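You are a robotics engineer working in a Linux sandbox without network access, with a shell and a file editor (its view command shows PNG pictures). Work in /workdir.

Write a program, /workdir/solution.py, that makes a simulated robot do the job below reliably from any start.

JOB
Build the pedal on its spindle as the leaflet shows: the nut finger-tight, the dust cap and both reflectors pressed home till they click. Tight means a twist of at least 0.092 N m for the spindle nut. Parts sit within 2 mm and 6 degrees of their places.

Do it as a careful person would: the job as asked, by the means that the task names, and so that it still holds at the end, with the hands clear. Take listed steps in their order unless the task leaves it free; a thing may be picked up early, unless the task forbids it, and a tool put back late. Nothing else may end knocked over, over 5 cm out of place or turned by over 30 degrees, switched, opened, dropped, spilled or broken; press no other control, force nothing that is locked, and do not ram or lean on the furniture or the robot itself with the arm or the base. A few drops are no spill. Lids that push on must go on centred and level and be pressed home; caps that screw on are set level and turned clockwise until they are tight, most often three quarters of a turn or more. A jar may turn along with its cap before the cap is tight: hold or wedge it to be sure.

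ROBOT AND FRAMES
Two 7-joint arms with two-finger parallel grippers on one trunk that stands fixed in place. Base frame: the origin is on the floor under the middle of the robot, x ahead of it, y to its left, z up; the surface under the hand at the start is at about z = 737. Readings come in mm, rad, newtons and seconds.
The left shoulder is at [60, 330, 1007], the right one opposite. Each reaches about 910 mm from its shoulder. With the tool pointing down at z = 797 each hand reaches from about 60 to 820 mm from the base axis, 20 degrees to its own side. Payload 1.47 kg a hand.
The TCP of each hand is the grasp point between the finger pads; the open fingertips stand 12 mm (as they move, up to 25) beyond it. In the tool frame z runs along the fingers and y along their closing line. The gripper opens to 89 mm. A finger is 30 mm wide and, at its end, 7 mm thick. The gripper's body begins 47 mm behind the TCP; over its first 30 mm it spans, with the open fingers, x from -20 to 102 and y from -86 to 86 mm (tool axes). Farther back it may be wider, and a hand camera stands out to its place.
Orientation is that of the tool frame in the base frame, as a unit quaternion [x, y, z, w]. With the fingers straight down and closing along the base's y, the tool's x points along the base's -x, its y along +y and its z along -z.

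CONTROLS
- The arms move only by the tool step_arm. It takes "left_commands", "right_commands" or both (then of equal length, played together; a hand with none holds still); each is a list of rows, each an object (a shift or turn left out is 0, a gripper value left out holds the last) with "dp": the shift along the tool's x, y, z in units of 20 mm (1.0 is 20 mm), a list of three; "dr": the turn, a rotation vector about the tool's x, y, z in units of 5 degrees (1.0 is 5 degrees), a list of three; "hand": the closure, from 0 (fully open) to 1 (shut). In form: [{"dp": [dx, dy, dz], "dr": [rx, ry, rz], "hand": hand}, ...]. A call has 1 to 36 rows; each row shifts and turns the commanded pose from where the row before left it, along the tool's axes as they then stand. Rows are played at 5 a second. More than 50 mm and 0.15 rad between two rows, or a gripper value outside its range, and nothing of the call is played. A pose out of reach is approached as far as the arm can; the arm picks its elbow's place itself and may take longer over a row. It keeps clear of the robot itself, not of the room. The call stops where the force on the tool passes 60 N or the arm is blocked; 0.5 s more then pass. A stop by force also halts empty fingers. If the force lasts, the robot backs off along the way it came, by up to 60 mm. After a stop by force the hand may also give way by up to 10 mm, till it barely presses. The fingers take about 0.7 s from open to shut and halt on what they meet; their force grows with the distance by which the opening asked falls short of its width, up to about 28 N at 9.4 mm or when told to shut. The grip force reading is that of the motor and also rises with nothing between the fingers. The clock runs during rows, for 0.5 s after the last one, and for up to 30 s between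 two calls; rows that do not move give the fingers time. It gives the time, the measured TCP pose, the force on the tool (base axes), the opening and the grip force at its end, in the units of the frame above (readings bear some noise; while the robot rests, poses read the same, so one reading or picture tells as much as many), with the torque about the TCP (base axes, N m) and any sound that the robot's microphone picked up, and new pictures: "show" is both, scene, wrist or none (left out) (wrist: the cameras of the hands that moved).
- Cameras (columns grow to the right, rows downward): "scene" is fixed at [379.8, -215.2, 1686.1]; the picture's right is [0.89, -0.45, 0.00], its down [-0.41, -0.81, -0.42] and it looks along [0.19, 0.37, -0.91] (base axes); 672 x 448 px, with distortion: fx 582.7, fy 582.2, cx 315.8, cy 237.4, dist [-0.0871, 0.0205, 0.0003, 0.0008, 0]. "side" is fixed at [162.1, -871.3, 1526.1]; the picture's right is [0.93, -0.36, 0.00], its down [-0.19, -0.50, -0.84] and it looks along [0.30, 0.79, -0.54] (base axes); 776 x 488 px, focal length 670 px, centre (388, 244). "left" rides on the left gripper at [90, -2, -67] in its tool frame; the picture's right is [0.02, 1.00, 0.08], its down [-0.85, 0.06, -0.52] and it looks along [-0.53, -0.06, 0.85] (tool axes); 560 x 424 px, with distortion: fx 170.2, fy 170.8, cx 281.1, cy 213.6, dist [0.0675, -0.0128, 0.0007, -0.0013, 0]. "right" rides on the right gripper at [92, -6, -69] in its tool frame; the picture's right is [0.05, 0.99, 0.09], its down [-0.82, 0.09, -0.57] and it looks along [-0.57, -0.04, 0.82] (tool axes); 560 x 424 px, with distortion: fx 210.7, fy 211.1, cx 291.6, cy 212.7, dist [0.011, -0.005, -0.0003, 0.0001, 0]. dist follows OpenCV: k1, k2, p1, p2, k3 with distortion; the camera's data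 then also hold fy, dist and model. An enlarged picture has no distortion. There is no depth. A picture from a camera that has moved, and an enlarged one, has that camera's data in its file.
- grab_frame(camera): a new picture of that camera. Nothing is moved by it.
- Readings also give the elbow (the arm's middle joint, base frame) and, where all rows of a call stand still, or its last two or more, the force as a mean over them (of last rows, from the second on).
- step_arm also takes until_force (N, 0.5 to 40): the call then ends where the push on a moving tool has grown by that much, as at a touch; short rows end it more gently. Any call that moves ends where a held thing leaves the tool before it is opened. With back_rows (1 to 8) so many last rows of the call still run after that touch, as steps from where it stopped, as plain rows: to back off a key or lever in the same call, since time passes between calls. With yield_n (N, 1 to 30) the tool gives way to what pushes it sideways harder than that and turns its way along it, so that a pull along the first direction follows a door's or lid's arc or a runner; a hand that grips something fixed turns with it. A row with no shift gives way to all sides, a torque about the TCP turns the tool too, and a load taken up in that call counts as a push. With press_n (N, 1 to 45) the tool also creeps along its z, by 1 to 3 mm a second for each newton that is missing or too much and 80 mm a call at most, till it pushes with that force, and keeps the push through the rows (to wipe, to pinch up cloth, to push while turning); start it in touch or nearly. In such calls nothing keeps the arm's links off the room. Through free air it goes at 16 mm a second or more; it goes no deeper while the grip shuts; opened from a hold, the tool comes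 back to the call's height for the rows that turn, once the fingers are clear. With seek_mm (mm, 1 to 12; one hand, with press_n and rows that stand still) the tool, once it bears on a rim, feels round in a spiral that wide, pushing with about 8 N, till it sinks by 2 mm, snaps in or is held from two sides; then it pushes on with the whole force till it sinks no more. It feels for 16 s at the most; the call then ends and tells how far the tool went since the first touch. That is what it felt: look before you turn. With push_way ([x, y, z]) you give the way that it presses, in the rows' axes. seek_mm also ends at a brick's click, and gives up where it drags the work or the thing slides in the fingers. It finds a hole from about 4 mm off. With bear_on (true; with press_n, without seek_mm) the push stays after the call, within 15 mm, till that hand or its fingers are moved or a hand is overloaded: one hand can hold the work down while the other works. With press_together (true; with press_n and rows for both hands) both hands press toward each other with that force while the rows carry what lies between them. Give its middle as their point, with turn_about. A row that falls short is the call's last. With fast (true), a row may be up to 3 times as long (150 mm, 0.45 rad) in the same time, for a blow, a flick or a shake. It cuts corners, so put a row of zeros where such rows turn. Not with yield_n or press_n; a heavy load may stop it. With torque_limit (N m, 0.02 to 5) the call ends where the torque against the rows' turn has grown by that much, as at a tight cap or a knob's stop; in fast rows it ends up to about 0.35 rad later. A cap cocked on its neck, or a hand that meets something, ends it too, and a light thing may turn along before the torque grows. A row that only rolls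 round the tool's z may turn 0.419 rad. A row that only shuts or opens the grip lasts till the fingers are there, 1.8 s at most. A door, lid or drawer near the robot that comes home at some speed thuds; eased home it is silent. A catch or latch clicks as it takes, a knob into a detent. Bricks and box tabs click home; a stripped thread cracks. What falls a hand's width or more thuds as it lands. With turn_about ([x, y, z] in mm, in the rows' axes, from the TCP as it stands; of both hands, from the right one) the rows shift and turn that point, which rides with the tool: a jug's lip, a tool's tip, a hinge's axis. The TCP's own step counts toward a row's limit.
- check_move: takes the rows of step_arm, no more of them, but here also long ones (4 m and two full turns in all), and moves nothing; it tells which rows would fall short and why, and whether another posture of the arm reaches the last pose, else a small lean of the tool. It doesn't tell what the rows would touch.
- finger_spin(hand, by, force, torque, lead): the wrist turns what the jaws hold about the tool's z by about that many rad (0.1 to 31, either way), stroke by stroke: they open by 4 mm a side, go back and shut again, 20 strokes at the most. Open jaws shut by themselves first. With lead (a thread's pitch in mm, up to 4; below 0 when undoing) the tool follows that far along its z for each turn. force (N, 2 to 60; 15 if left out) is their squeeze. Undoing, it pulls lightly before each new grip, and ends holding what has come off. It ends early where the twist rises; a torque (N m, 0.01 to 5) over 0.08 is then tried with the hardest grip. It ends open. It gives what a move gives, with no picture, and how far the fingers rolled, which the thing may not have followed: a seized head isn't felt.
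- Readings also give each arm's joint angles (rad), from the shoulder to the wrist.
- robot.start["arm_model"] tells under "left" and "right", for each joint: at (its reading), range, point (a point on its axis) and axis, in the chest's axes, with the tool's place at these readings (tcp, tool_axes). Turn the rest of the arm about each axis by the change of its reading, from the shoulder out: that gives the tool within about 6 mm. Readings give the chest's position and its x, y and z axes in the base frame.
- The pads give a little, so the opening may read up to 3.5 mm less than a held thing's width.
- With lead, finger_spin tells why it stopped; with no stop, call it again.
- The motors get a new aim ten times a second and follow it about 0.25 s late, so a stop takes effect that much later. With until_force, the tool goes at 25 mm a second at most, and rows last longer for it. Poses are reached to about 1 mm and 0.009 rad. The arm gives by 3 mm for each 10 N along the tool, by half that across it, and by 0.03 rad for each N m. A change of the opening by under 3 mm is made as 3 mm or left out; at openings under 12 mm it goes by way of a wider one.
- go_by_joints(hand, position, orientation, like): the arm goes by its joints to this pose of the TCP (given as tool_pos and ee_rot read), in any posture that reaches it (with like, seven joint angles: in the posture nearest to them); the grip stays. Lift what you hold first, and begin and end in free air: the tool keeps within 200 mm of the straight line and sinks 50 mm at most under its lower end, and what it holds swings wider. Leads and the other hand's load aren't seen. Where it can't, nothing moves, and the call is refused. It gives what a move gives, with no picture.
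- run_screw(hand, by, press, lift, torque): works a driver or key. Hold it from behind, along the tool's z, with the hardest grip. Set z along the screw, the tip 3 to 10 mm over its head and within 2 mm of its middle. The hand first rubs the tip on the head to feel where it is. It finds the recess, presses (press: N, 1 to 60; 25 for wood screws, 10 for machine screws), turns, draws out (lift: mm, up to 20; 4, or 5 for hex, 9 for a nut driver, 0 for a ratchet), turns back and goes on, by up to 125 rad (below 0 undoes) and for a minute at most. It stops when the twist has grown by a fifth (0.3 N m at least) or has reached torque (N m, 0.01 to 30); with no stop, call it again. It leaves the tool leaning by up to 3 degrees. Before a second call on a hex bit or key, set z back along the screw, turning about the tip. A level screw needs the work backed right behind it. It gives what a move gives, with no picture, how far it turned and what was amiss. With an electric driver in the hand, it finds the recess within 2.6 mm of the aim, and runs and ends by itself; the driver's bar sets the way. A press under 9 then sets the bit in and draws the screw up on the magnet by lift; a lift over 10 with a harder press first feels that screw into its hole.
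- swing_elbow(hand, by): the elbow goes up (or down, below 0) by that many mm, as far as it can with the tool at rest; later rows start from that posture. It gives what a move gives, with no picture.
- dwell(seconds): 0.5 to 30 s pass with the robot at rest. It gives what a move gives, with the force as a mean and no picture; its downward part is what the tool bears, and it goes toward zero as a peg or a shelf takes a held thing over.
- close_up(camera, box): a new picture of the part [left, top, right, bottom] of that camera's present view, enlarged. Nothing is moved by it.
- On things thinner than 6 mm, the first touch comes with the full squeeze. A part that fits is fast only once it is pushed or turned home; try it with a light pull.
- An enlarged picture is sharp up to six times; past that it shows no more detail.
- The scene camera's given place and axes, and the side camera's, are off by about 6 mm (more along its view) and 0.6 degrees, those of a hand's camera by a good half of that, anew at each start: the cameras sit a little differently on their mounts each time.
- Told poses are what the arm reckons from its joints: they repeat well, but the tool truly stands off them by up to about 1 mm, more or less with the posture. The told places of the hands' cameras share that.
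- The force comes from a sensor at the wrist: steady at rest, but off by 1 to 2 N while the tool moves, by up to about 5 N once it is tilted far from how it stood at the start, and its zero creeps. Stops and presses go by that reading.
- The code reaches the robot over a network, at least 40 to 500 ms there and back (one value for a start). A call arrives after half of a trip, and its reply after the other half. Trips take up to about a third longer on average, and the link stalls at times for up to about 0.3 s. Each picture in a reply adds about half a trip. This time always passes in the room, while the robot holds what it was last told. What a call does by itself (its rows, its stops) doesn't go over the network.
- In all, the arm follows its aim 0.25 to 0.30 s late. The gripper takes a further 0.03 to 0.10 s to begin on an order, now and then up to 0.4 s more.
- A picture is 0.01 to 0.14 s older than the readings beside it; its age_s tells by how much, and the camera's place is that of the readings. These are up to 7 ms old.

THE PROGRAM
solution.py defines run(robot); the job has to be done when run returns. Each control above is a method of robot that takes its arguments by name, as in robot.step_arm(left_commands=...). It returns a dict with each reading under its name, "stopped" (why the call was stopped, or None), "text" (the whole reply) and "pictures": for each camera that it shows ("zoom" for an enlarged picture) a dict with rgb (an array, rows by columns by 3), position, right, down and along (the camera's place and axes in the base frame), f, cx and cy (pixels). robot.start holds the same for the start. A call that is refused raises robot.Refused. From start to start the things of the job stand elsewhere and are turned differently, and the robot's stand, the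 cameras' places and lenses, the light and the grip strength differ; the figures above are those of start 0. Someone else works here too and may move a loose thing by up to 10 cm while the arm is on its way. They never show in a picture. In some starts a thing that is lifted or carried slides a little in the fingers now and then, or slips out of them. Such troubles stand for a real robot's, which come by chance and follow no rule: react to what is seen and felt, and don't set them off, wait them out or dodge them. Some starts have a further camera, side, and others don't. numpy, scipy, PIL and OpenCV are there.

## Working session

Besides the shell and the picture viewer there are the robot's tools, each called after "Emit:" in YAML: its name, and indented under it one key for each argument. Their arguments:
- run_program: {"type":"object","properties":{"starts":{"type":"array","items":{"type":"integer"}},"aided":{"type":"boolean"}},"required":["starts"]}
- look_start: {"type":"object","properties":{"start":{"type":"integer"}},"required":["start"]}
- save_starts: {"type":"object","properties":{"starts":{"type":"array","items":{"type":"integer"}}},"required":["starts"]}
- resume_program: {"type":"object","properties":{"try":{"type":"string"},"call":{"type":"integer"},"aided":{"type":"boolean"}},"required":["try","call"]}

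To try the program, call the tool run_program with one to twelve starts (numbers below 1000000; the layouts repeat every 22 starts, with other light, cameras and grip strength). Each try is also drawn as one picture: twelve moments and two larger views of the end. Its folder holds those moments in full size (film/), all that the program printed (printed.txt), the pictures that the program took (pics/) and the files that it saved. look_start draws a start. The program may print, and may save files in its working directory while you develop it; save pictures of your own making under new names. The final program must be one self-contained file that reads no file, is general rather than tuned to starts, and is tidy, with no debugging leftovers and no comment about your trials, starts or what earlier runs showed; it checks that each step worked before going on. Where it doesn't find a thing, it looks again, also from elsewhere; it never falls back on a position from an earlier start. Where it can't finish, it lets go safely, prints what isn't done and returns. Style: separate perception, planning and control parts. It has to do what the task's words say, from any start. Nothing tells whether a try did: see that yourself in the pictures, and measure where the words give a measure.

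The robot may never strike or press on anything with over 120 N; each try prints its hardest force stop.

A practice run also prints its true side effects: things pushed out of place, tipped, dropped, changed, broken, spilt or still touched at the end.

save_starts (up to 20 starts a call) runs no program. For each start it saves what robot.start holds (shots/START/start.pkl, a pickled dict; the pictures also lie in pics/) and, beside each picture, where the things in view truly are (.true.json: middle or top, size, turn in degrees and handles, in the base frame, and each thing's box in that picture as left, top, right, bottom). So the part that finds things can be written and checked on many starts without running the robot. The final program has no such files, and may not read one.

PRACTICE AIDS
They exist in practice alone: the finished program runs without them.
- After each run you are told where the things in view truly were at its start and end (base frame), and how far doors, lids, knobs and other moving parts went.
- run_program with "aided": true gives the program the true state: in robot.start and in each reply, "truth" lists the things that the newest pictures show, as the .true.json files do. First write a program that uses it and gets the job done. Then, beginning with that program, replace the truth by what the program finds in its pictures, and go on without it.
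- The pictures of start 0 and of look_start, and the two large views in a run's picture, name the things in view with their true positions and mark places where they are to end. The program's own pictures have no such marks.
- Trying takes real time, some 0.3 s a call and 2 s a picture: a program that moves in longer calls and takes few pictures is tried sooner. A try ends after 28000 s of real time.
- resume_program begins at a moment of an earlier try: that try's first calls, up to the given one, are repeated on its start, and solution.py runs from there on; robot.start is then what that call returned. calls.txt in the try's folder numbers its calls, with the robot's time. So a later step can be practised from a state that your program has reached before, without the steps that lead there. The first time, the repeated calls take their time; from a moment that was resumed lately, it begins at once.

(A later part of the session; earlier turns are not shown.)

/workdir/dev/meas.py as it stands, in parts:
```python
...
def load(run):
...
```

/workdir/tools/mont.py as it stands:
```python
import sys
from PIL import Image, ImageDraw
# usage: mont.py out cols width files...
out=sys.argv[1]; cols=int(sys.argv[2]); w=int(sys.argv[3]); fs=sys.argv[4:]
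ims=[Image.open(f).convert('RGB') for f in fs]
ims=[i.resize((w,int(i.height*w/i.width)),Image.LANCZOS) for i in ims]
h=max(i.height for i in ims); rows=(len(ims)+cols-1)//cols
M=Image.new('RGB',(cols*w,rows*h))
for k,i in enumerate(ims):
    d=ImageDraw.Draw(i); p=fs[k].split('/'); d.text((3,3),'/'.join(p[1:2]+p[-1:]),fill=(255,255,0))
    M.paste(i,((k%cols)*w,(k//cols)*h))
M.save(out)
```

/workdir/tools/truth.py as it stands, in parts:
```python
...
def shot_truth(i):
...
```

```bash
cd /workdir && cat dev/base.py dev/e7.py
```

```text
import numpy as np, pickle, time
from PIL import Image
from scipy.spatial.transform import Rotation as Rot
np.set_printoptions(precision=2, suppress=True, linewidth=200)
DOWN=np.diag([-1.,1,-1])
def Rz(a): return Rot.from_euler('z',a,degrees=True).as_matrix()
def Ry(a): return Rot.from_euler('y',a,degrees=True).as_matrix()
def Rx(a): return Rot.from_euler('x',a,degrees=True).as_matrix()
class B:
    def __init__(s,robot):
        s.r=robot; s.st=robot.start; s.n=0; s.cmd={h:s.pose(h) for h in('left','right')}
    def pose(s,h): return np.array(s.st[h+'_tool_pos']),Rot.from_quat(s.st[h+'_ee_rot']).as_matrix()
    def upd(s,r):
        if 'left_tool_pos' in r or 'right_tool_pos' in r: s.st={**s.st,**r}
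        return r
    def rows(s,p0,R0,p,R,step=30,ang=0.14):
        rv=Rot.from_matrix(R0.T@R).as_rotvec()
        n=max(1,int(np.ceil(max(np.linalg.norm(p-p0)/step,np.linalg.norm(rv)/ang))))
        out=[];Rc=R0
        for i in range(n):
            out.append({'dp':list(Rc.T@(p-p0)/n/20),'dr':list(np.degrees(rv)/n/5)})
            Rc=Rc@Rot.from_rotvec(rv/n).as_matrix()
        return out
    def step(s,h,rows,**k):
        r=s.upd(s.r.step_arm(**{h+'_commands':rows},**k))
        p,R=s.cmd[h]
        for w in rows:
            p=p+R@np.array(w.get('dp',[0,0,0]))*20; R=R@Rot.from_rotvec(np.array(w.get('dr',[0,0,0]))*5.,degrees=True).as_matrix()
        s.cmd[h]=(p,R)
        if r['stopped'] or 'press_n' in k or 'yield_n' in k or 'out of reach' in r['text']: s.cmd[h]=(s.pose(h)[0],R if not 'out of reach' in r['text'] else s.pose(h)[1])
        return r
    def go(s,h,p,R=None,step=30,again=True,**k):
        p0,R0=s.cmd[h]; R=R0 if R is None else R; p=np.array(p,float)
        rows=s.rows(p0,R0,p,R,step)
        for i in range(0,len(rows),36):
            r=s.step(h,rows[i:i+36],**k)
            if r['stopped']: break
        if not k and not r['stopped'] and 'out of reach' not in r['text'] and again and np.linalg.norm(s.pose(h)[0]-p)>1.2 and np.linalg.norm(r[h+'_wrist_force'])<3:
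            s.cmd[h]=(s.pose(h)[0],s.cmd[h][1]); return s.go(h,p,R,step,again=False)
        if k or r['stopped'] or 'out of reach' in r['text']: s.say(h,'go',p)
        return r
    def fine(s,h,p,R):
        p=np.array(p,float); s.go(h,p,R)
        for i in range(5):
            e=p-s.pose(h)[0]
            if np.linalg.norm(e[:2])<.3: break
            s.go(h,s.cmd[h][0]+e*.8,R,again=False)
    def prof(s,h,n,dz,fmax):
        out=[]
        for i in range(n):
            p,R=s.cmd[h]; r=s.step(h,s.rows(p,R,p-[0,0,dz],R))
            ex=[l for l in r['text'].split('\n') if not l.startswith(('left_','right_','chest','time_s','left joints','right joints','XX'))]
            out.append(f"{r[h+'_tool_pos'][2]}:{r[h+'_wrist_force'][2]}"+(str(ex) if ex else ''))
            if r[h+'_wrist_force'][2]>fmax: break
        print('prof',' '.join(out)); s.say(h,'profend')
    def say(s,h,tag,p=None):
        r=s.st;q=s.pose(h)[0]
        extra=[l for l in r['text'].split('\n') if not l.startswith(('left_','right_','chest','time_s','left joints','right joints','XX'))]
        print(tag,h,'t',r['time_s'],q,'' if p is None else q-p,'F',r[h+'_wrist_force'],'T',r[h+'_torque'],'w',r[h+'_gripper_width'],r[h+'_grasp_force'],[e[:30] if e.startswith('stopped in row') and 'as much as was asked' in e else e[:250] for e in extra])
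    def grip(s,h,w):
        r=s.step(h,[{'hand':float(np.clip(1-w/89,0,1))}]); s.say(h,f'grip{w}'); return r
    def proj(s,pic,P):
        d=np.array(P,float)-pic['position']; x=d@pic['right']/(d@pic['along']); y=d@pic['down']/(d@pic['along'])
        if 'dist' in pic:
            k1,k2,p1,p2,k3=pic['dist']; r2=x*x+y*y; f=1+k1*r2+k2*r2*r2
            x,y=x*f+2*p1*x*y+p2*(r2+2*x*x),y*f+p1*(r2+2*y*y)+2*p2*x*y
        return np.array([pic['f']*x+pic['cx'],pic.get('fy',pic['f'])*y+pic['cy']])
    def campose(s,cam):
        pic=dict(s.r.start['pictures'][cam]) if cam in s.r.start.get('pictures',{}) and cam not in getattr(s,'ref',{}) else None
        if not hasattr(s,'ref'): s.ref={}
        if cam not in s.ref:
            if pic is None: pic=dict(s.r.grab_frame(camera=cam)['pictures'][cam]); st=s.st
            else: st=s.r.start
            s.ref[cam]=(pic,st)
        pic,st=s.ref[cam]; pic=dict(pic)
        if cam in('left','right'):
            p0=np.array(st[cam+'_tool_pos']);R0=Rot.from_quat(st[cam+'_ee_rot']).as_matrix();p,R=s.pose(cam);D=R@R0.T
            pic['position']=p+D@(pic['position']-p0)
            for k in('right','down','along'): pic[k]=D@pic[k]
        return pic
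    def keep(s,name,pic,cam):
        Image.fromarray(pic['rgb']).save(name+'.png')
        pickle.dump(dict(pic=pic,cam=cam,st={k:v for k,v in s.st.items() if k!='pictures'}),open(name+'.pkl','wb'))
    def zoom(s,cam,P,half,name):
        pic=s.campose(cam); c=s.proj(pic,P); h=half*pic['f']/((np.array(P)-pic['position'])@pic['along'])
        H,W=pic['rgb'].shape[:2]
        box=[max(0,c[0]-h),max(0,c[1]-h),min(W,c[0]+h),min(H,c[1]+h)]
        r=s.r.close_up(camera=cam,box=[int(round(x)) for x in box]); s.keep(name,r['pictures']['zoom'],cam); return r
    def frame(s,cam,name):
        r=s.r.grab_frame(camera=cam); s.keep(name,r['pictures'][cam],cam); return r
    def truth(s,cams=('side','scene')):
        T={}
        for c in cams:
            for t in s.r.grab_frame(camera=c).get('truth',[]):
                T.setdefault(t['name'],[])
                if t['centre'] not in [u['centre'] for u in T[t['name']]]: T[t['name']].append(t)
        return T
    def tr(s,*names):
        U=s.truth()
        for n in names: print('   TRUTH',n,[(t['centre'],t['yaw'],t['tilt'],t['foot_top_z']) for t in U.get(n,[])])
        return U
def start_truth(robot):
    T={}
    for t in robot.start['truth']: T.setdefault(t['name'],[]).append(t)
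    return T

def ext(w): return np.interp(w,[0,5,13,24,32,45,60,75,89],[24.5,24.8,25.2,25.2,24.8,23.6,21.2,17.3,12.3])
def push(b,h,zend,fmax,dz=2.5):
    out=[]
    F0=np.array(b.st[h+'_wrist_force'])
    for i in range(60):
        F=np.array(b.st[h+'_wrist_force'])-F0
        if F[2]>fmax or b.pose(h)[0][2]<zend: break
        p,R=b.cmd[h]; r=b.step(h,b.rows(p,R,p+[F[0]*.2,F[1]*.2,-dz],R,step=1.3))
        F=np.array(b.st[h+'_wrist_force'])-F0
        out.append(f"{r[h+'_tool_pos'][2]}:{F[2]:.1f}({F[0]:.0f},{F[1]:.0f})"+(' HEARD' if 'heard' in r['text'] else ''))
    print(' '.join(out), b.cmd[h][0]-b.pose(h)[0])
SH={'left':np.array([60,330.]),'right':np.array([60,-330.])}
def swing(R):
    z=-R[:,2]; ax=np.cross([0,0,1.],z); n=np.linalg.norm(ax)
    lean=ax/n*np.arctan2(n,z[2]) if n>1e-9 else np.zeros(3)
    Q=Rot.from_rotvec(-lean).as_matrix()@R@DOWN
    return lean,np.arctan2(Q[1,0],Q[0,0])
def fly(b,h,p,R,settle=2):
    p0,R0=b.cmd[h]; p=np.array(p,float)
    l0,y0=swing(R0); l1,y1=swing(R)
    az=lambda q:np.arctan2(*(q[:2]-SH[h])[::-1])
    near=lambda a,r:r+(a-r+np.pi)%(2*np.pi)-np.pi
    y0=near(y0,az(p0)+np.pi+b.st[h+'_joint angles'][6]*(1 if h=='left' else -1)); y1=near(y1,az(p)+np.pi)
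    n=max(1,int(np.ceil(max(np.linalg.norm(p-p0)/30,(abs(y1-y0)+np.linalg.norm(l1-l0))/0.14))))
    rows=[];pc,Rc=p0,R0
    for i in range(1,n+1):
        t=i/n; q=p0+(p-p0)*t; Q=Rot.from_rotvec(l0+(l1-l0)*t).as_matrix()@Rz(np.degrees(y0+(y1-y0)*t))@DOWN
        rows+=b.rows(pc,Rc,q,Q,step=49,ang=.149); pc,Rc=q,Q
    rows+=[{}]*settle
    for i in range(0,len(rows),36):
        r=b.step(h,rows[i:i+36])
        if r['stopped'] or 'out of reach' in r['text']: b.say(h,'fly',p); return False
    return True
def run(robot):
    b=B(robot); T=start_truth(robot); t0=time.time()
    for h,sg in (('left',1),('right',-1)):
        fly(b,h,[590,sg*190,1035],Rz(sg*90)@DOWN@Ry(32))
    U=b.truth(('left','right','scene'))
    for n in U:
        if len(U[n])>=len(T.get(n,[])): T[n]=U[n]
    st=dict(robot.start); st['T']=T; st['pictures']={k:{a:x for a,x in p.items() if a!='rgb'} for k,p in st['pictures'].items()}; pickle.dump(st,open('start.pkl','wb'))
    for h,sg in (('left',1),('right',-1)):
        for w in (24,89):
            b.step(h,[{'hand':float(1-w/89)},{},{}]); p,R=b.pose(h)
            if w==24: b.zoom(h,p+R@[0,0,3],40,f'{h}_f{w}')
            else:
                for k in(-1,1): b.zoom(h,p+R@[0,48*k,-9],36,f'{h}_f{w}_{k}')
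        for i,(x,y) in enumerate([(0,0),(260,0),(0,199),(260,199)]):
            b.keep(f'{h}_t{i}',robot.close_up(camera=h,box=[x,y,x+300,y+225])['pictures']['zoom'],h)
        for n in T:
            for i,t in enumerate(T[n]):
                if n=='pedal board' or (t['centre'][1]*sg<-60 and n not in('spindle block','pedal leaflet')): continue
                try: b.zoom(h,np.array(t['centre'])+np.random.randn(3)*3,np.linalg.norm(t['size'])*.55+15,f'{h}_z_{n.replace(" ","")}_{i}')
                except Exception as e: print(n,repr(e)[:80])
    print('real',round(time.time()-t0),T.get('pedal leaflet'))
```

```bash
cd /workdir && cat tools/truth.py; python3 - <<'E'
import glob,pickle,sys,json
sys.path.insert(0,'tools')
from truth import *
for run in sorted(glob.glob('runs/018_*')):
    T=pickle.load(open(run+'/start.pkl','rb'))['T']
    print(run[-2:],[(n,t['tilt'],t['centre']) for n in T for t in T[n] if n in('dust cap','spindle nut','pedal body')])
print(T.keys()); print(T['dust cap'],T['spindle nut'])
for i in range(20):
    T=shot_truth(i)
    print(i,[(n,t['tilt'],[round(x) for x in t['centre']]) for n in T for t in T[n] if n in('dust cap','spindle nut','pedal body')])
E
python3 tools/mont.py /tmp/m1.png 4 400 runs/018_*/*_z_dustcap_0.png
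```

```text
import json,glob
def shot_truth(i):
    T={}
    for f in glob.glob(f'/workdir/shots/{i}/pics/*.true.json'):
        d=json.load(open(f))
        for t in (d if isinstance(d,list) else d['things']):
            T.setdefault(t['name'],[])
            if t['centre'] not in [u['centre'] for u in T[t['name']]]: T[t['name']].append(t)
    return T
22 [('pedal body', 90, [437.0, -3.0, 753.0]), ('spindle nut', 0, [530.0, -115.0, 754.0]), ('dust cap', 0, [640.0, 265.0, 748.0])]
23 [('pedal body', 0, [524.0, 180.0, 784.0]), ('spindle nut', 0, [784.0, -33.0, 760.0]), ('dust cap', 0, [508.0, -80.0, 754.0])]
25 [('pedal body', 0, [475.0, 119.0, 774.0]), ('spindle nut', 0, [674.0, 19.0, 752.0]), ('dust cap', 0, [721.0, -54.0, 757.0])]
26 [('pedal body', 0, [788.0, 148.0, 774.0]), ('spindle nut', 0, [648.0, -135.0, 750.0]), ('dust cap', 0, [644.0, 140.0, 756.0])]
27 [('pedal body', 0, [738.0, -156.0, 787.0]), ('spindle nut', 0, [614.0, 226.0, 764.0]), ('dust cap', 0, [632.0, -151.0, 758.0])]
31 [('pedal body', 0, [669.0, 207.0, 769.0]), ('spindle nut', 0, [504.0, 133.0, 735.0]), ('dust cap', 180, [843.0, 63.0, 741.0])]
33 [('pedal body', 0, [696.0, -64.0, 799.0]), ('spindle nut', 0, [766.0, 86.0, 763.0]), ('dust cap', 0, [488.0, 128.0, 758.0])]
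35 [('pedal body', 0, [725.0, 245.0, 775.0]), ('spindle nut', 0, [782.0, 21.0, 739.0]), ('dust cap', 0, [547.0, 119.0, 756.0])]
dict_keys(['pedal seal', 'red sealed bearing', 'pedal body', 'green sealed bearing', 'spindle nut', 'dust cap', 'pedal reflector', 'spindle block', 'pedal board', 'pedal leaflet'])
[{'name': 'dust cap', 'centre': [547.0, 119.0, 756.0], 'size': [32.0, 32.0, 21.0], 'yaw': 20.0, 'tilt': 0, 'foot_top_z': [746.0, 767.0]}] [{'name': 'spindle nut', 'centre': [782.0, 21.0, 739.0], 'size': [15.0, 13.0, 9.0], 'yaw': -115.0, 'tilt': 0, 'foot_top_z': [734.0, 743.0]}]
0 [('pedal body', 90, [441, -2, 753]), ('spindle nut', 0, [530, -114, 754]), ('dust cap', 0, [640, 265, 748])]
1 [('pedal body', 0, [524, 180, 784]), ('spindle nut', 0, [784, -33, 760]), ('dust cap', 0, [508, -80, 754])]
2 [('pedal body', 0, [616, 237, 777]), ('spindle nut', 0, [518, 87, 741]), ('dust cap', 0, [516, 159, 747])]
3 [('pedal body', 0, [475, 119, 774]), ('spindle nut', 0, [674, 19, 752]), ('dust cap', 0, [721, -54, 757])]
4 [('pedal body', 90, [816, 156, 750]), ('spindle nut', 0, [648, -135, 750]), ('dust cap', 0, [644, 140, 756])]
5 [('pedal body', 0, [738, -156, 787]), ('spindle nut', 0, [614, 226, 764]), ('dust cap', 0, [632, -152, 758])]
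6 [('pedal body', 0, [602, 356, 799]), ('spindle nut', 0, [668, 47, 765]), ('dust cap', 0, [743, 286, 771])]
7 [('pedal body', 0, [559, 157, 788]), ('spindle nut', 0, [634, -289, 753]), ('dust cap', 0, [514, -107, 759])]
8 [('pedal body', 0, [746, -18, 787]), ('spindle nut', 0, [487, -139, 739]), ('dust cap', 0, [524, -29, 757])]
9 [('pedal body', 0, [669, 207, 769]), ('spindle nut', 0, [504, 133, 735]), ('dust cap', 0, [842, 65, 741])]
10 [('pedal body', 0, [470, 80, 778]), ('spindle nut', 0, [537, -184, 742]), ('dust cap', 0, [640, 176, 760])]
11 [('pedal body', 0, [696, -64, 799]), ('spindle nut', 0, [766, 86, 763]), ('dust cap', 0, [488, 128, 758])]
12 [('pedal body', 0, [757, 169, 786]), ('spindle nut', 0, [699, 119, 750]), ('dust cap', 0, [628, -154, 756])]
13 [('pedal body', 0, [723, 244, 775]), ('spindle nut', 0, [782, 21, 739]), ('dust cap', 0, [547, 119, 756])]
14 [('pedal body', 0, [660, 202, 780]), ('spindle nut', 0, [659, -232, 746]), ('dust cap', 0, [787, 27, 752])]
15 [('pedal body', 0, [731, 135, 802]), ('spindle nut', 0, [807, -15, 753]), ('dust cap', 0, [523, 41, 771])]
16 [('pedal body', 0, [559, 191, 781]), ('spindle nut', 0, [700, -178, 757]), ('dust cap', 0, [527, 12, 763])]
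17 [('pedal body', 0, [548, 107, 774]), ('spindle nut', 0, [778, 97, 750]), ('dust cap', 0, [711, -278, 744])]
18 [('pedal body', 0, [791, 227, 785]), ('spindle nut', 0, [639, 184, 751]), ('dust cap', 0, [576, -147, 745])]
19 [('pedal body', 0, [639, -127, 787]), ('spindle nut', 0, [571, 47, 753]), ('dust cap', 0, [825, -181, 748])]
```

View /tmp/m1.png

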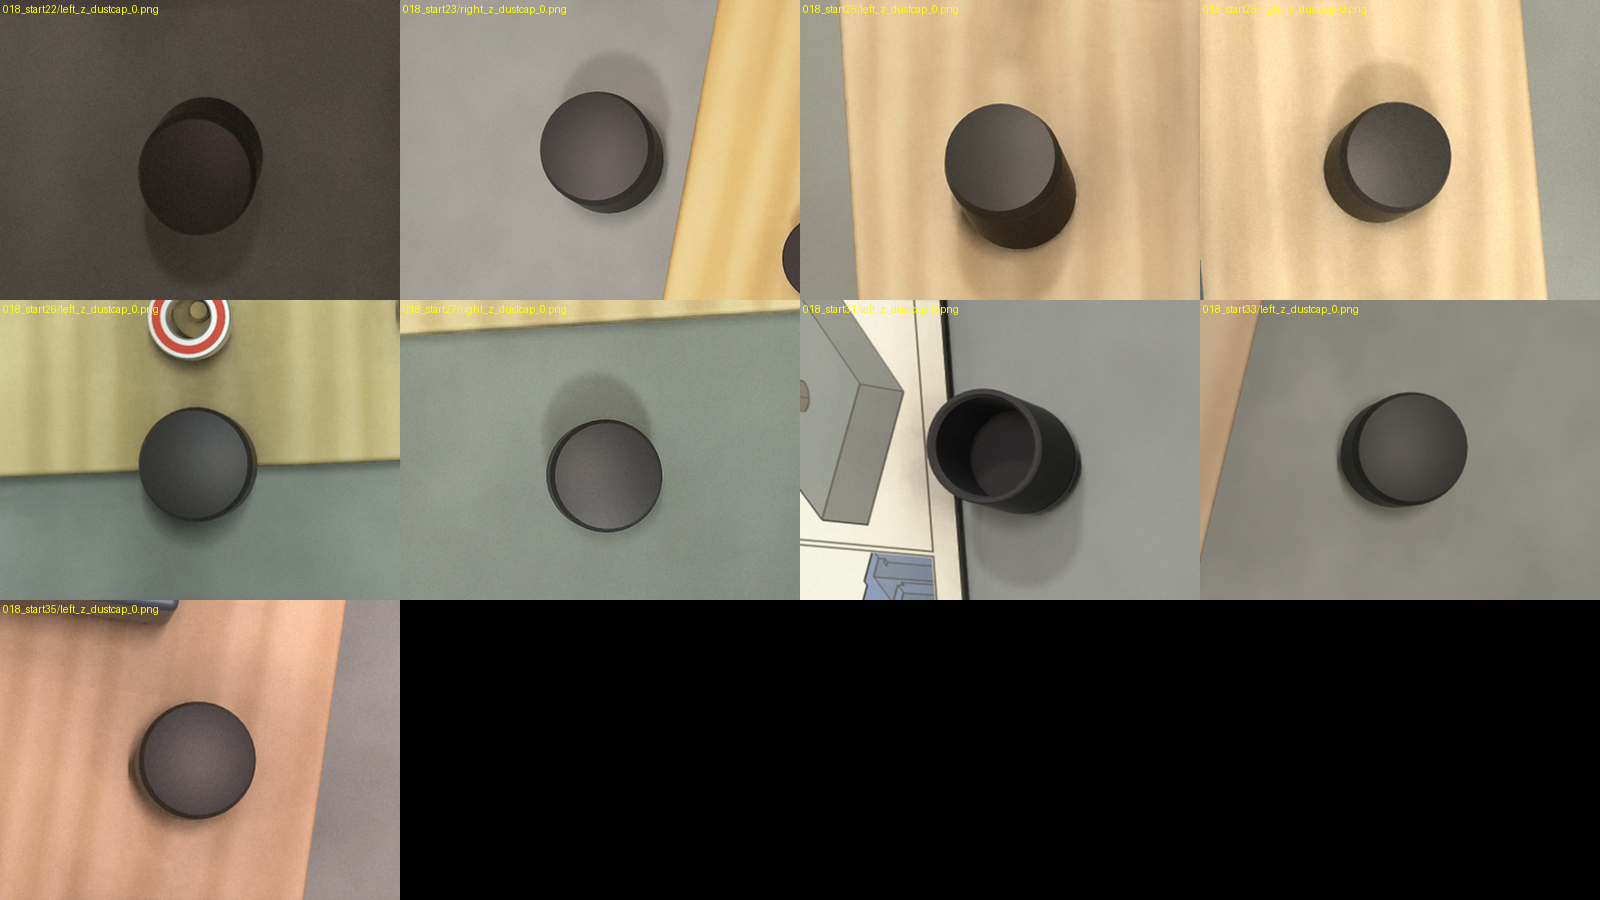

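View /workdir/start0/pics/000_scene.png

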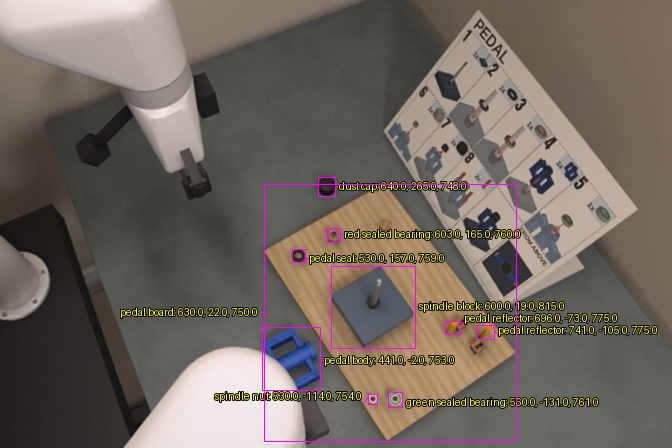

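Emit:
save_starts:
  starts: [44,45,46,47,48,49,50,51,52,53,54,55,56,57,58,59,60,61,62,63]

```text
shots/44: start.pkl, pics/000_scene.true.json, pics/000_right.true.json, pics/000_left.true.json, pics/000_side.true.json
shots/45: start.pkl, pics/000_scene.true.json, pics/000_right.true.json, pics/000_left.true.json, pics/000_side.true.json
shots/46: start.pkl, pics/000_scene.true.json, pics/000_right.true.json, pics/000_left.true.json, pics/000_side.true.json
shots/47: start.pkl, pics/000_scene.true.json, pics/000_right.true.json, pics/000_left.true.json, pics/000_side.true.json
shots/48: start.pkl, pics/000_scene.true.json, pics/000_right.true.json, pics/000_left.true.json, pics/000_side.true.json
shots/49: start.pkl, pics/000_scene.true.json, pics/000_right.true.json, pics/000_left.true.json, pics/000_side.true.json
shots/50: start.pkl, pics/000_scene.true.json, pics/000_right.true.json, pics/000_left.true.json, pics/000_side.true.json
shots/51: start.pkl, pics/000_scene.true.json, pics/000_right.true.json, pics/000_left.true.json, pics/000_side.true.json
shots/52: start.pkl, pics/000_scene.true.json, pics/000_right.true.json, pics/000_left.true.json, pics/000_side.true.json
shots/53: start.pkl, pics/000_scene.true.json, pics/000_right.true.json, pics/000_left.true.json, pics/000_side.true.json
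start 54: the simulator could not run this start; take another
shots/55: start.pkl, pics/000_scene.true.json, pics/000_right.true.json, pics/000_left.true.json, pics/000_side.true.json
shots/56: start.pkl, pics/000_scene.true.json, pics/000_right.true.json, pics/000_left.true.json, pics/000_side.true.json
shots/57: start.pkl, pics/000_scene.true.json, pics/000_right.true.json, pics/000_left.true.json, pics/000_side.true.json
shots/58: start.pkl, pics/000_scene.true.json, pics/000_right.true.json, pics/000_left.true.json, pics/000_side.true.json
shots/59: start.pkl, pics/000_scene.true.json, pics/000_right.true.json, pics/000_left.true.json, pics/000_side.true.json
shots/60: start.pkl, pics/000_scene.true.json, pics/000_right.true.json, pics/000_left.true.json, pics/000_side.true.json
shots/61: start.pkl, pics/000_scene.true.json, pics/000_right.true.json, pics/000_left.true.json, pics/000_side.true.json
shots/62: start.pkl, pics/000_scene.true.json, pics/000_right.true.json, pics/000_left.true.json, pics/000_side.true.json
shots/63: start.pkl, pics/000_scene.true.json, pics/000_right.true.json, pics/000_left.true.json, pics/000_side.true.json
```

Emit:
save_starts:
  starts: [66,67,68,69,70,71,72,73,74,75,76,77,78,79,80,81,82,83,84,85]

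```text
shots/66: start.pkl, pics/000_scene.true.json, pics/000_right.true.json, pics/000_left.true.json, pics/000_side.true.json
shots/67: start.pkl, pics/000_scene.true.json, pics/000_right.true.json, pics/000_left.true.json, pics/000_side.true.json
shots/68: start.pkl, pics/000_scene.true.json, pics/000_right.true.json, pics/000_left.true.json, pics/000_side.true.json
shots/69: start.pkl, pics/000_scene.true.json, pics/000_right.true.json, pics/000_left.true.json, pics/000_side.true.json
shots/70: start.pkl, pics/000_scene.true.json, pics/000_right.true.json, pics/000_left.true.json, pics/000_side.true.json
shots/71: start.pkl, pics/000_scene.true.json, pics/000_right.true.json, pics/000_left.true.json, pics/000_side.true.json
shots/72: start.pkl, pics/000_scene.true.json, pics/000_right.true.json, pics/000_left.true.json, pics/000_side.true.json
shots/73: start.pkl, pics/000_scene.true.json, pics/000_right.true.json, pics/000_left.true.json, pics/000_side.true.json
shots/74: start.pkl, pics/000_scene.true.json, pics/000_right.true.json, pics/000_left.true.json, pics/000_side.true.json
shots/75: start.pkl, pics/000_scene.true.json, pics/000_right.true.json, pics/000_left.true.json, pics/000_side.true.json
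shots/76: start.pkl, pics/000_scene.true.json, pics/000_right.true.json, pics/000_left.true.json, pics/000_side.true.json
shots/77: start.pkl, pics/000_scene.true.json, pics/000_right.true.json, pics/000_left.true.json, pics/000_side.true.json
shots/78: start.pkl, pics/000_scene.true.json, pics/000_right.true.json, pics/000_left.true.json, pics/000_side.true.json
shots/79: start.pkl, pics/000_scene.true.json, pics/000_right.true.json, pics/000_left.true.json, pics/000_side.true.json
shots/80: start.pkl, pics/000_scene.true.json, pics/000_right.true.json, pics/000_left.true.json, pics/000_side.true.json
shots/81: start.pkl, pics/000_scene.true.json, pics/000_right.true.json, pics/000_left.true.json, pics/000_side.true.json
shots/82: start.pkl, pics/000_scene.true.json, pics/000_right.true.json, pics/000_left.true.json, pics/000_side.true.json
shots/83: start.pkl, pics/000_scene.true.json, pics/000_right.true.json, pics/000_left.true.json, pics/000_side.true.json
shots/84: start.pkl, pics/000_scene.true.json, pics/000_right.true.json, pics/000_left.true.json, pics/000_side.true.json
shots/85: start.pkl, pics/000_scene.true.json, pics/000_right.true.json, pics/000_left.true.json, pics/000_side.true.json
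```

Emit:
save_starts:
  starts: [88,89,90,91,92,93,94,95,96,97,98,99,100,101,102,103,104,105,106,107]

```text
shots/88: start.pkl, pics/000_scene.true.json, pics/000_right.true.json, pics/000_left.true.json, pics/000_side.true.json
shots/89: start.pkl, pics/000_scene.true.json, pics/000_right.true.json, pics/000_left.true.json, pics/000_side.true.json
shots/90: start.pkl, pics/000_scene.true.json, pics/000_right.true.json, pics/000_left.true.json, pics/000_side.true.json
shots/91: start.pkl, pics/000_scene.true.json, pics/000_right.true.json, pics/000_left.true.json, pics/000_side.true.json
shots/92: start.pkl, pics/000_scene.true.json, pics/000_right.true.json, pics/000_left.true.json, pics/000_side.true.json
shots/93: start.pkl, pics/000_scene.true.json, pics/000_right.true.json, pics/000_left.true.json, pics/000_side.true.json
shots/94: start.pkl, pics/000_scene.true.json, pics/000_right.true.json, pics/000_left.true.json, pics/000_side.true.json
shots/95: start.pkl, pics/000_scene.true.json, pics/000_right.true.json, pics/000_left.true.json, pics/000_side.true.json
shots/96: start.pkl, pics/000_scene.true.json, pics/000_right.true.json, pics/000_left.true.json, pics/000_side.true.json
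shots/97: start.pkl, pics/000_scene.true.json, pics/000_right.true.json, pics/000_left.true.json, pics/000_side.true.json
shots/98: start.pkl, pics/000_scene.true.json, pics/000_right.true.json, pics/000_left.true.json, pics/000_side.true.json
shots/99: start.pkl, pics/000_scene.true.json, pics/000_right.true.json, pics/000_left.true.json, pics/000_side.true.json
shots/100: start.pkl, pics/000_scene.true.json, pics/000_right.true.json, pics/000_left.true.json, pics/000_side.true.json
shots/101: start.pkl, pics/000_scene.true.json, pics/000_right.true.json, pics/000_left.true.json, pics/000_side.true.json
shots/102: start.pkl, pics/000_scene.true.json, pics/000_right.true.json, pics/000_left.true.json, pics/000_side.true.json
shots/103: start.pkl, pics/000_scene.true.json, pics/000_right.true.json, pics/000_left.true.json, pics/000_side.true.json
shots/104: start.pkl, pics/000_scene.true.json, pics/000_right.true.json, pics/000_left.true.json, pics/000_side.true.json
shots/105: start.pkl, pics/000_scene.true.json, pics/000_right.true.json, pics/000_left.true.json, pics/000_side.true.json
shots/106: start.pkl, pics/000_scene.true.json, pics/000_right.true.json, pics/000_left.true.json, pics/000_side.true.json
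shots/107: start.pkl, pics/000_scene.true.json, pics/000_right.true.json, pics/000_left.true.json, pics/000_side.true.json
```

```bash
cd /workdir && python3 - <<'E'
import glob,pickle,sys,json,os,collections
sys.path.insert(0,'tools')
from truth import *
S=sorted(int(d) for d in os.listdir('shots') if os.path.exists(f'shots/{d}/start.pkl'))
print(len(S))
for n in ('dust cap','spindle nut','pedal body','pedal reflector','pedal seal','red sealed bearing','green sealed bearing'):
    print(n)
    for i in sorted(S,key=lambda i:(i%22,i)):
        T=shot_truth(i)
        for t in T.get(n,[]):
            if t['tilt']>4: print('   ',i,i%22,t['tilt'],[round(x) for x in t['centre']],t['yaw'],t['foot_top_z'])
import numpy as np
sc=[max(shot_truth(i)['pedal board'][0]['size'])/380 for i in S]; print(np.round(sorted(sc),3))
print(set(n for i in S for n in shot_truth(i)))
E
```

```text
79
dust cap
    53 9 180 [843, 63, 741] 136.0 [731.0, 751.0]
    75 9 146 [851, 64, 745] 134.0 [725.0, 765.0]
    97 9 149 [850, 65, 745] 137.0 [726.0, 764.0]
spindle nut
pedal body
    0 0 90 [441, -2, 753] -88.0 [732.0, 774.0]
    44 0 90 [428, -8, 753] -96.0 [732.0, 774.0]
    66 0 90 [442, -1, 753] -89.0 [732.0, 774.0]
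    88 0 90 [424, 11, 753] -86.0 [732.0, 774.0]
    4 4 90 [816, 156, 750] -74.0 [730.0, 770.0]
    70 4 90 [812, 159, 750] -79.0 [730.0, 770.0]
    92 4 90 [820, 152, 750] -79.0 [730.0, 770.0]
    76 10 92 [456, 41, 755] -36.0 [732.0, 777.0]
    98 10 90 [452, 31, 754] -33.0 [733.0, 776.0]
    57 13 90 [749, 245, 750] 141.0 [730.0, 770.0]
    79 13 90 [744, 248, 750] 137.0 [729.0, 770.0]
    101 13 90 [755, 250, 750] 133.0 [729.0, 770.0]
pedal reflector
pedal seal
    56 12 6 [598, 176, 756] 81.0 [752.0, 760.0]
    78 12 6 [599, 176, 756] 81.0 [752.0, 760.0]
    62 18 5 [602, 231, 756] -93.0 [753.0, 759.0]
    106 18 6 [603, 231, 756] -93.0 [753.0, 760.0]
red sealed bearing
green sealed bearingTraceback (most recent call last):
  File "<stdin>", line 13, in <module>
KeyError: 'pedal board'
```

```bash
cd /workdir
python3 - <<'E'
import glob,pickle,sys,json,os,collections
sys.path.insert(0,'tools')
from truth import *
import numpy as np
S=sorted(int(d) for d in os.listdir('shots') if os.path.exists(f'shots/{d}/start.pkl'))
TT={i:shot_truth(i) for i in S}
print(set(n for i in S for n in TT[i]))
sc=[max(TT[i]['pedal board'][0]['size'])/380 for i in S if 'pedal board' in TT[i]]; print(np.round([min(sc),max(sc)],3))
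for n in ('red sealed bearing','green sealed bearing','pedal seal'):
    print(n,collections.Counter(tuple(t['size']) for i in S for t in TT[i].get(n,[])))
P=np.array([pickle.load(open(f'shots/{i}/start.pkl','rb'))['left_tool_pos']+pickle.load(open(f'shots/{i}/start.pkl','rb'))['right_tool_pos'] for i in S]); print(P.min(0),P.max(0))
for f in sorted(glob.glob('runs/018_start22/left_*.pkl'))[:5]:
    p=pickle.load(open(f,'rb'))['pic']; print({k:v for k,v in p.items() if k!='rgb'})
st=pickle.load(open('shots/75/start.pkl','rb')); print({k:v for k,v in st['pictures']['left'].items() if k!='rgb'}); print(st.keys()); print(st['arm_model']['left'])
print([(i,TT[i]['pedal leaflet']) for i in S if 'pedal leaflet' in TT[i]][:6])
E
python3 tools/mont.py /tmp/m1.png 4 480 runs/018_start{22,31,27}/left_t{0,1,2,3}.png
```

```text
{'green sealed bearing', 'spindle nut', 'dust cap', 'pedal reflector', 'red sealed bearing', 'pedal body', 'spindle block', 'pedal board', 'pedal seal', 'rusty bearing', 'scrap tray'}
[0.926 0.997]
red sealed bearing Counter({(24.0, 24.0, 6.0): 35, (23.0, 23.0, 6.0): 24, (22.0, 22.0, 6.0): 20})
green sealed bearing Counter({(22.0, 22.0, 7.0): 35, (21.0, 21.0, 7.0): 28, (20.0, 20.0, 6.0): 12, (20.0, 20.0, 7.0): 4})
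pedal seal Counter({(24.0, 24.0, 4.0): 35, (23.0, 23.0, 4.0): 24, (22.0, 22.0, 4.0): 20})
[ 355.6   41.3  997.5  345.4 -667.2  990.2] [ 508.8  416.5 1113.1  566.   -59.5 1110.2]
{'position': array([ 589.1,  148.7, 1139. ]), 'right': array([-0.9959, -0.0697, -0.0568]), 'down': array([-0.0637,  0.9927, -0.1026]), 'along': array([ 0.0635, -0.0985, -0.9931]), 'f': 548.4, 'cx': 266.6, 'cy': -61.0, 'age_s': 0.101}
{'position': array([ 589.1,  148.7, 1139. ]), 'right': array([-0.9959, -0.0698, -0.0568]), 'down': array([-0.0637,  0.9927, -0.1026]), 'along': array([ 0.0635, -0.0985, -0.9931]), 'f': 562.1, 'cx': 555.0, 'cy': -104.9, 'age_s': 0.103}
{'position': array([ 589.1,  148.7, 1139. ]), 'right': array([-0.9959, -0.0698, -0.0568]), 'down': array([-0.0638,  0.9927, -0.1026]), 'along': array([ 0.0635, -0.0985, -0.9931]), 'f': 581.6, 'cx': -44.0, 'cy': -155.8, 'age_s': 0.106}
{'position': array([ 589.1,  148.7, 1139. ]), 'right': array([-0.9959, -0.0698, -0.0568]), 'down': array([-0.0638,  0.9927, -0.1026]), 'along': array([ 0.0635, -0.0985, -0.9931]), 'f': 378.3, 'cx': 530.9, 'cy': 407.4, 'age_s': 0.119}
{'position': array([ 589.1,  148.7, 1139. ]), 'right': array([-0.9959, -0.0698, -0.0568]), 'down': array([-0.0637,  0.9927, -0.1026]), 'along': array([ 0.0635, -0.0985, -0.9931]), 'f': 380.1, 'cx': 46.4, 'cy': 407.3, 'age_s': 0.119}
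{'position': array([ 267.2,  162.2, 1154.1]), 'right': array([-0.0601,  0.9957, -0.0712]), 'down': array([0.8399, 0.089 , 0.5353]), 'along': array([ 0.5394, -0.0276, -0.8416]), 'f': 219.6, 'cx': 279.2, 'cy': 212.1, 'fy': 219.5, 'dist': array([ 0.0074,  0.013 ,  0.    , -0.0009,  0.    ]), 'model': 'radial', 'age_s': 0.136}
dict_keys(['stopped', 'text', 'time_s', 'left_tool_pos', 'left_ee_rot', 'left_wrist_force', 'left_torque', 'left_gripper_width', 'left_grasp_force', 'left_joint angles', 'left_elbow', 'right_tool_pos', 'right_ee_rot', 'right_wrist_force', 'right_torque', 'right_gripper_width', 'right_grasp_force', 'right_joint angles', 'right_elbow', 'chest position', 'chest axes', 'pictures', 'arm_model'])
{'at': [1.13377, -0.53948, -0.45536, 2.12389, -0.22846, 1.5125, -2.39197], 'range': [[-3.05433, 3.05433], [-2.02458, 2.05949], [-3.05433, 3.05433], [-0.05236, 3.15905], [-3.05433, 3.05433], [-1.65806, 3.10669], [-3.05433, 3.05433]], 'point': [[60.0, 330.0, 0.0], [60.0, 330.0, 0.0], [-3.7, 466.3, 251.4], [34.3, 439.5, 275.6], [299.8, 216.4, 331.0], [299.8, 216.4, 331.0], [355.5, 164.6, 234.0]], 'axis': [[0.0, 0.0, -1.0], [0.906, 0.4233, 0.0], [0.2174, -0.4654, -0.858], [0.6539, 0.7221, -0.2259], [-0.7308, 0.6801, 0.0583], [0.6812, 0.7321, 0.0001], [0.0, -0.0001, 1.0]], 'slides': [False, False, False, False, False, False, False], 'tcp': [355.5, 164.6, 84.2], 'tool_axes': [[-1.0, -0.0001, 0.0], [-0.0001, 1.0, 0.0001], [0.0, 0.0001, -1.0]]}
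[]
```

View /tmp/m1.png

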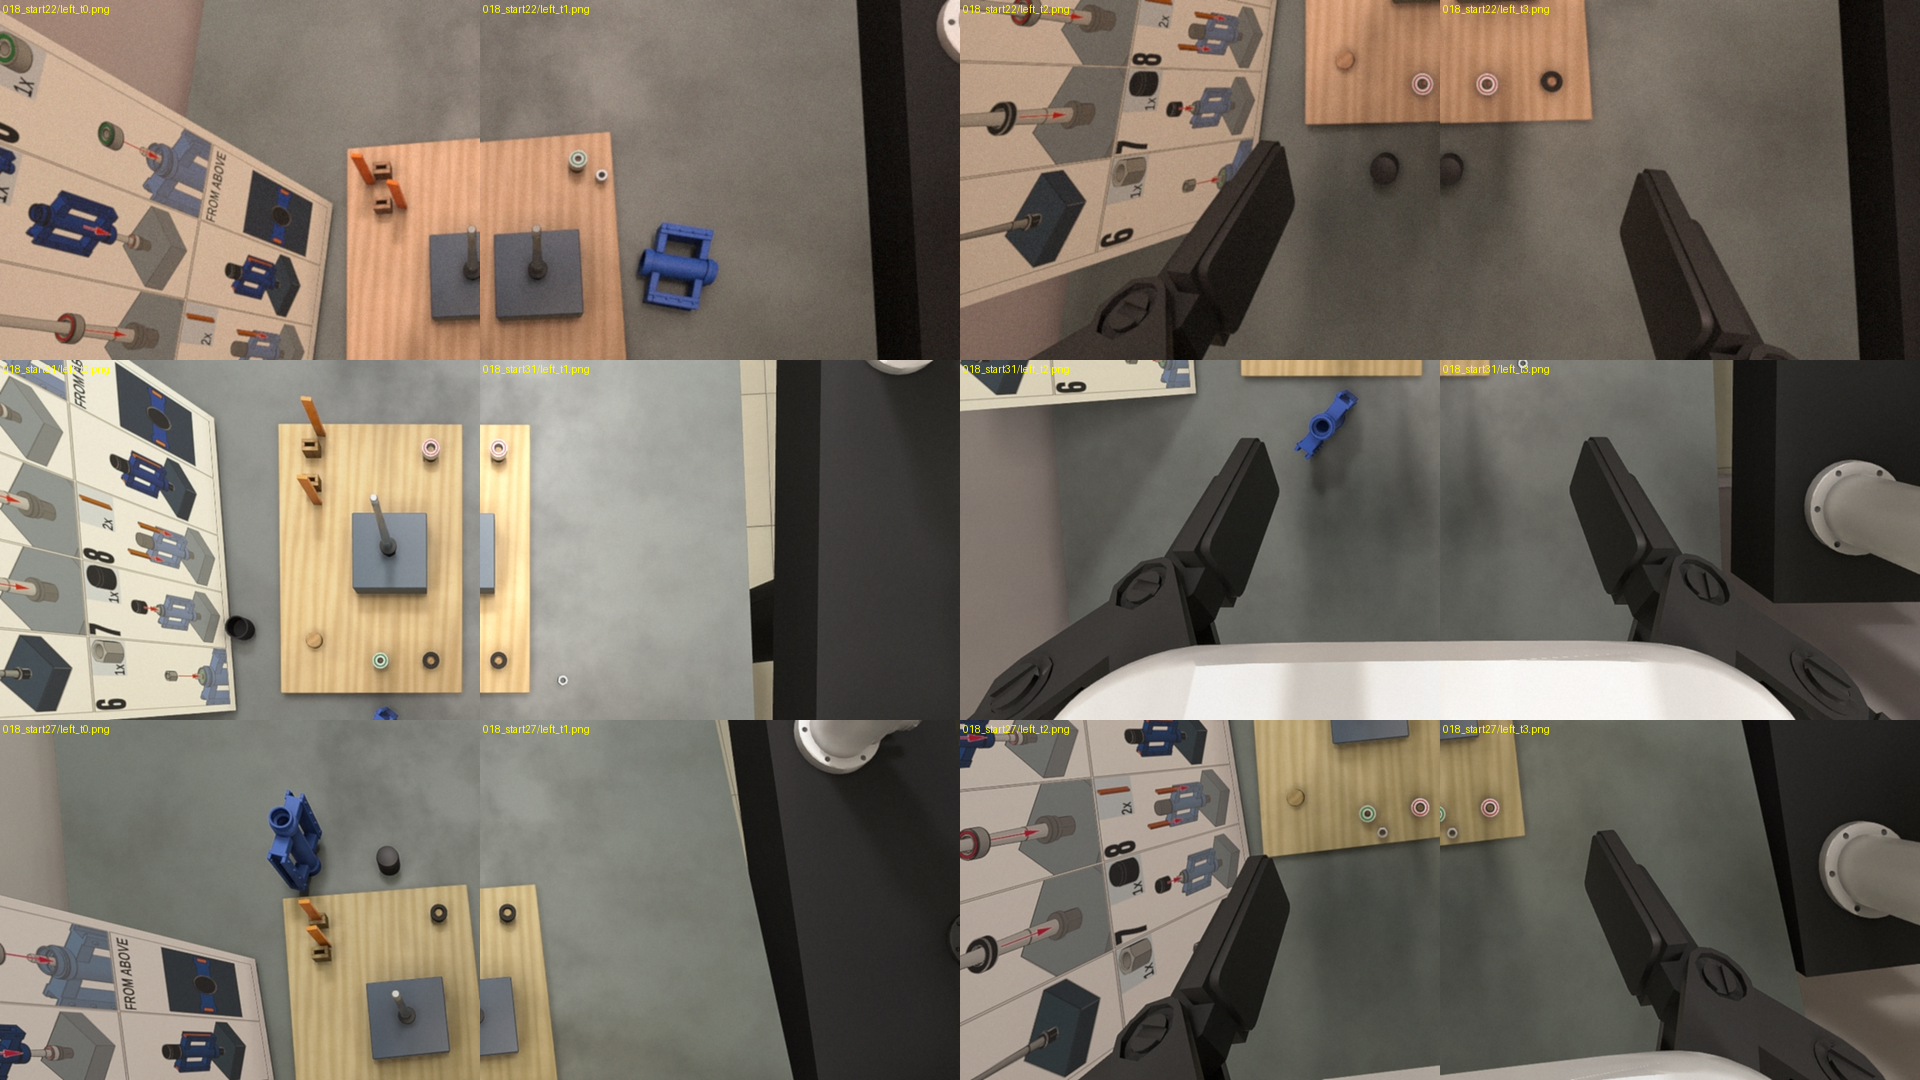

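```bash
cd /workdir && python3 - <<'E'
import glob,pickle,sys,json,os,collections
sys.path.insert(0,'tools')
from truth import *
import numpy as np
S=sorted(int(d) for d in os.listdir('shots') if os.path.exists(f'shots/{d}/start.pkl'))
TT={i:shot_truth(i) for i in S}
L=[]
for i in S:
    T=TT[i]; st=pickle.load(open(f'shots/{i}/start.pkl','rb'))
    if 'rusty bearing' in T or 'scrap tray' in T or 'pedal board' not in T:
        print(i,i%22,{n:[(t['centre'],t['size']) for t in T[n]] for n in T if n in('rusty bearing','scrap tray','spindle block')}, len(T)); L.append(i)
    if i<20: print(i,st['left_tool_pos'],st['right_tool_pos'],st['left_ee_rot'],st['right_ee_rot'],st['left_joint angles'][6],st['right_joint angles'][6])
os.system('python3 tools/mont.py /tmp/m1.png 2 900 '+' '.join(f'shots/{i}/pics/000_scene.png' for i in L[:4]))
E
```

```text
0 [408.8, 217.7, 1065.4] [360.7, -152.2, 1091.1] [0.0, 1.0, 0.0, 0.0] [-0.001, 1.0, -0.001, 0.0] -2.498 -2.421
1 [429.7, 171.1, 1051.4] [429.1, -171.9, 1016.2] [-0.001, 1.0, 0.001, -0.002] [-0.001, 1.0, 0.0, 0.0] -2.672 -2.553
2 [386.6, 253.9, 1091.1] [427.9, -175.5, 1053.6] [0.0, 1.0, 0.0, 0.0] [-0.003, 1.0, -0.003, 0.002] -2.498 -2.555
3 [371.1, 125.0, 1094.9] [416.9, -201.6, 1023.7] [0.0, 1.0, 0.0, 0.0] [0.0, 1.0, 0.0, 0.001] -2.438 -2.543
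4 [359.1, 156.6, 1101.9] [566.0, -280.8, 1000.0] [-0.001, 1.0, 0.0, -0.001] [0.0, 1.0, 0.0, 0.001] -2.435 -2.51
5 [429.4, 238.7, 1083.9] [369.3, -129.2, 1097.4] [0.0, 1.0, 0.0, 0.0] [-0.001, 1.0, 0.0, 0.0] -2.573 -2.438
6 [397.2, 341.2, 1112.0] [459.1, -59.5, 1032.6] [0.0, 1.0, 0.001, 0.0] [0.0, 1.0, 0.0, 0.0] -2.749 -2.545
7 [374.5, 115.2, 1068.4] [451.6, -260.8, 1007.1] [-0.001, 1.0, -0.001, 0.0] [0.0, 1.0, -0.001, 0.0] -2.461 -2.428
8 8 {'spindle block': [([620.0, -90.0, 812.0], [99.0, 99.0, 132.0])]} 8
8 [389.2, 41.3, 1092.7] [378.1, -266.8, 1081.8] [0.0, 1.0, 0.001, -0.001] [-0.001, 1.0, 0.0, 0.0] -2.426 -2.541
9 [452.0, 274.4, 1014.7] [444.4, -129.2, 1027.4] [0.003, 1.0, -0.002, 0.0] [0.001, 1.0, 0.0, 0.0] -2.803 -2.601
10 [425.6, 180.4, 1046.8] [363.8, -144.7, 1100.6] [0.0, 1.0, 0.002, -0.001] [0.0, 1.0, 0.0, 0.0] -2.506 -2.426
11 [369.0, 132.3, 1075.1] [423.7, -185.9, 1031.1] [0.001, 1.0, 0.0, 0.001] [0.0, 1.0, 0.0, 0.0] -2.515 -2.548
12 [475.4, 244.1, 997.5] [380.9, -90.1, 1079.9] [-0.001, 1.0, -0.003, -0.001] [0.0, 1.0, 0.0, 0.0] -2.328 -2.463
13 [456.3, 284.9, 1003.0] [382.7, -79.6, 1077.6] [0.0, 1.0, 0.0, 0.0] [-0.002, 1.0, 0.001, -0.001] -2.918 -2.471
14 [438.8, 147.4, 1022.3] [451.4, -206.9, 1002.4] [-0.001, 1.0, 0.001, -0.001] [-0.001, 1.0, 0.001, 0.0] -2.625 -2.37
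15 [380.7, 89.6, 1076.3] [503.1, -301.0, 1011.4] [0.001, 1.0, 0.0, 0.0] [-0.001, 1.0, -0.001, 0.0] -2.466 -2.63
16 [446.7, 122.0, 1052.5] [351.3, -172.4, 1100.3] [0.0, 1.0, 0.0, 0.0] [0.0, 1.0, -0.001, 0.0] -2.623 -2.423
17 17 {} 7
17 [417.6, 200.7, 1050.0] [451.5, -667.2, 1019.3] [0.002, 1.0, 0.0, 0.0] [0.0, 1.0, -0.001, 0.001] -2.505 2.379
18 [403.4, 226.5, 1059.7] [451.6, -100.9, 1038.3] [0.0, 1.0, 0.0, 0.0] [0.0, 1.0, 0.0, 0.0] -2.772 -2.615
19 19 {'spindle block': [([638.0, 17.0, 811.0], [93.0, 93.0, 123.0])]} 8
19 [379.1, 97.4, 1091.9] [394.0, -243.1, 1055.6] [-0.001, 1.0, 0.0, 0.0] [0.0, 1.0, 0.0, 0.0] -2.464 -2.536
63 19 {'spindle block': [([638.0, 17.0, 811.0], [93.0, 93.0, 123.0])]} 8
74 8 {'spindle block': [([620.0, -90.0, 812.0], [99.0, 99.0, 132.0])]} 8
75 9 {'spindle block': [([641.0, -27.0, 804.0], [93.0, 93.0, 124.0])]} 8
83 17 {} 7
89 1 {} 7
90 2 {'spindle block': [([659.0, 1.0, 814.0], [98.0, 98.0, 131.0])]} 8
97 9 {'scrap tray': [([808.0, -721.0, 744.0], [118.0, 83.0, 25.0])], 'rusty bearing': [([798.0, -826.0, 755.0], [42.0, 42.0, 7.0])]} 9
98 10 {'spindle block': [([602.0, 66.0, 815.0], [98.0, 98.0, 131.0])]} 8
101 13 {'spindle block': [([598.0, 26.0, 812.0], [99.0, 99.0, 132.0])]} 8
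105 17 {'spindle block': [([667.0, -38.0, 810.0], [97.0, 97.0, 129.0])], 'rusty bearing': [([710.0, -875.0, 758.0], [39.0, 39.0, 7.0])]} 10
```

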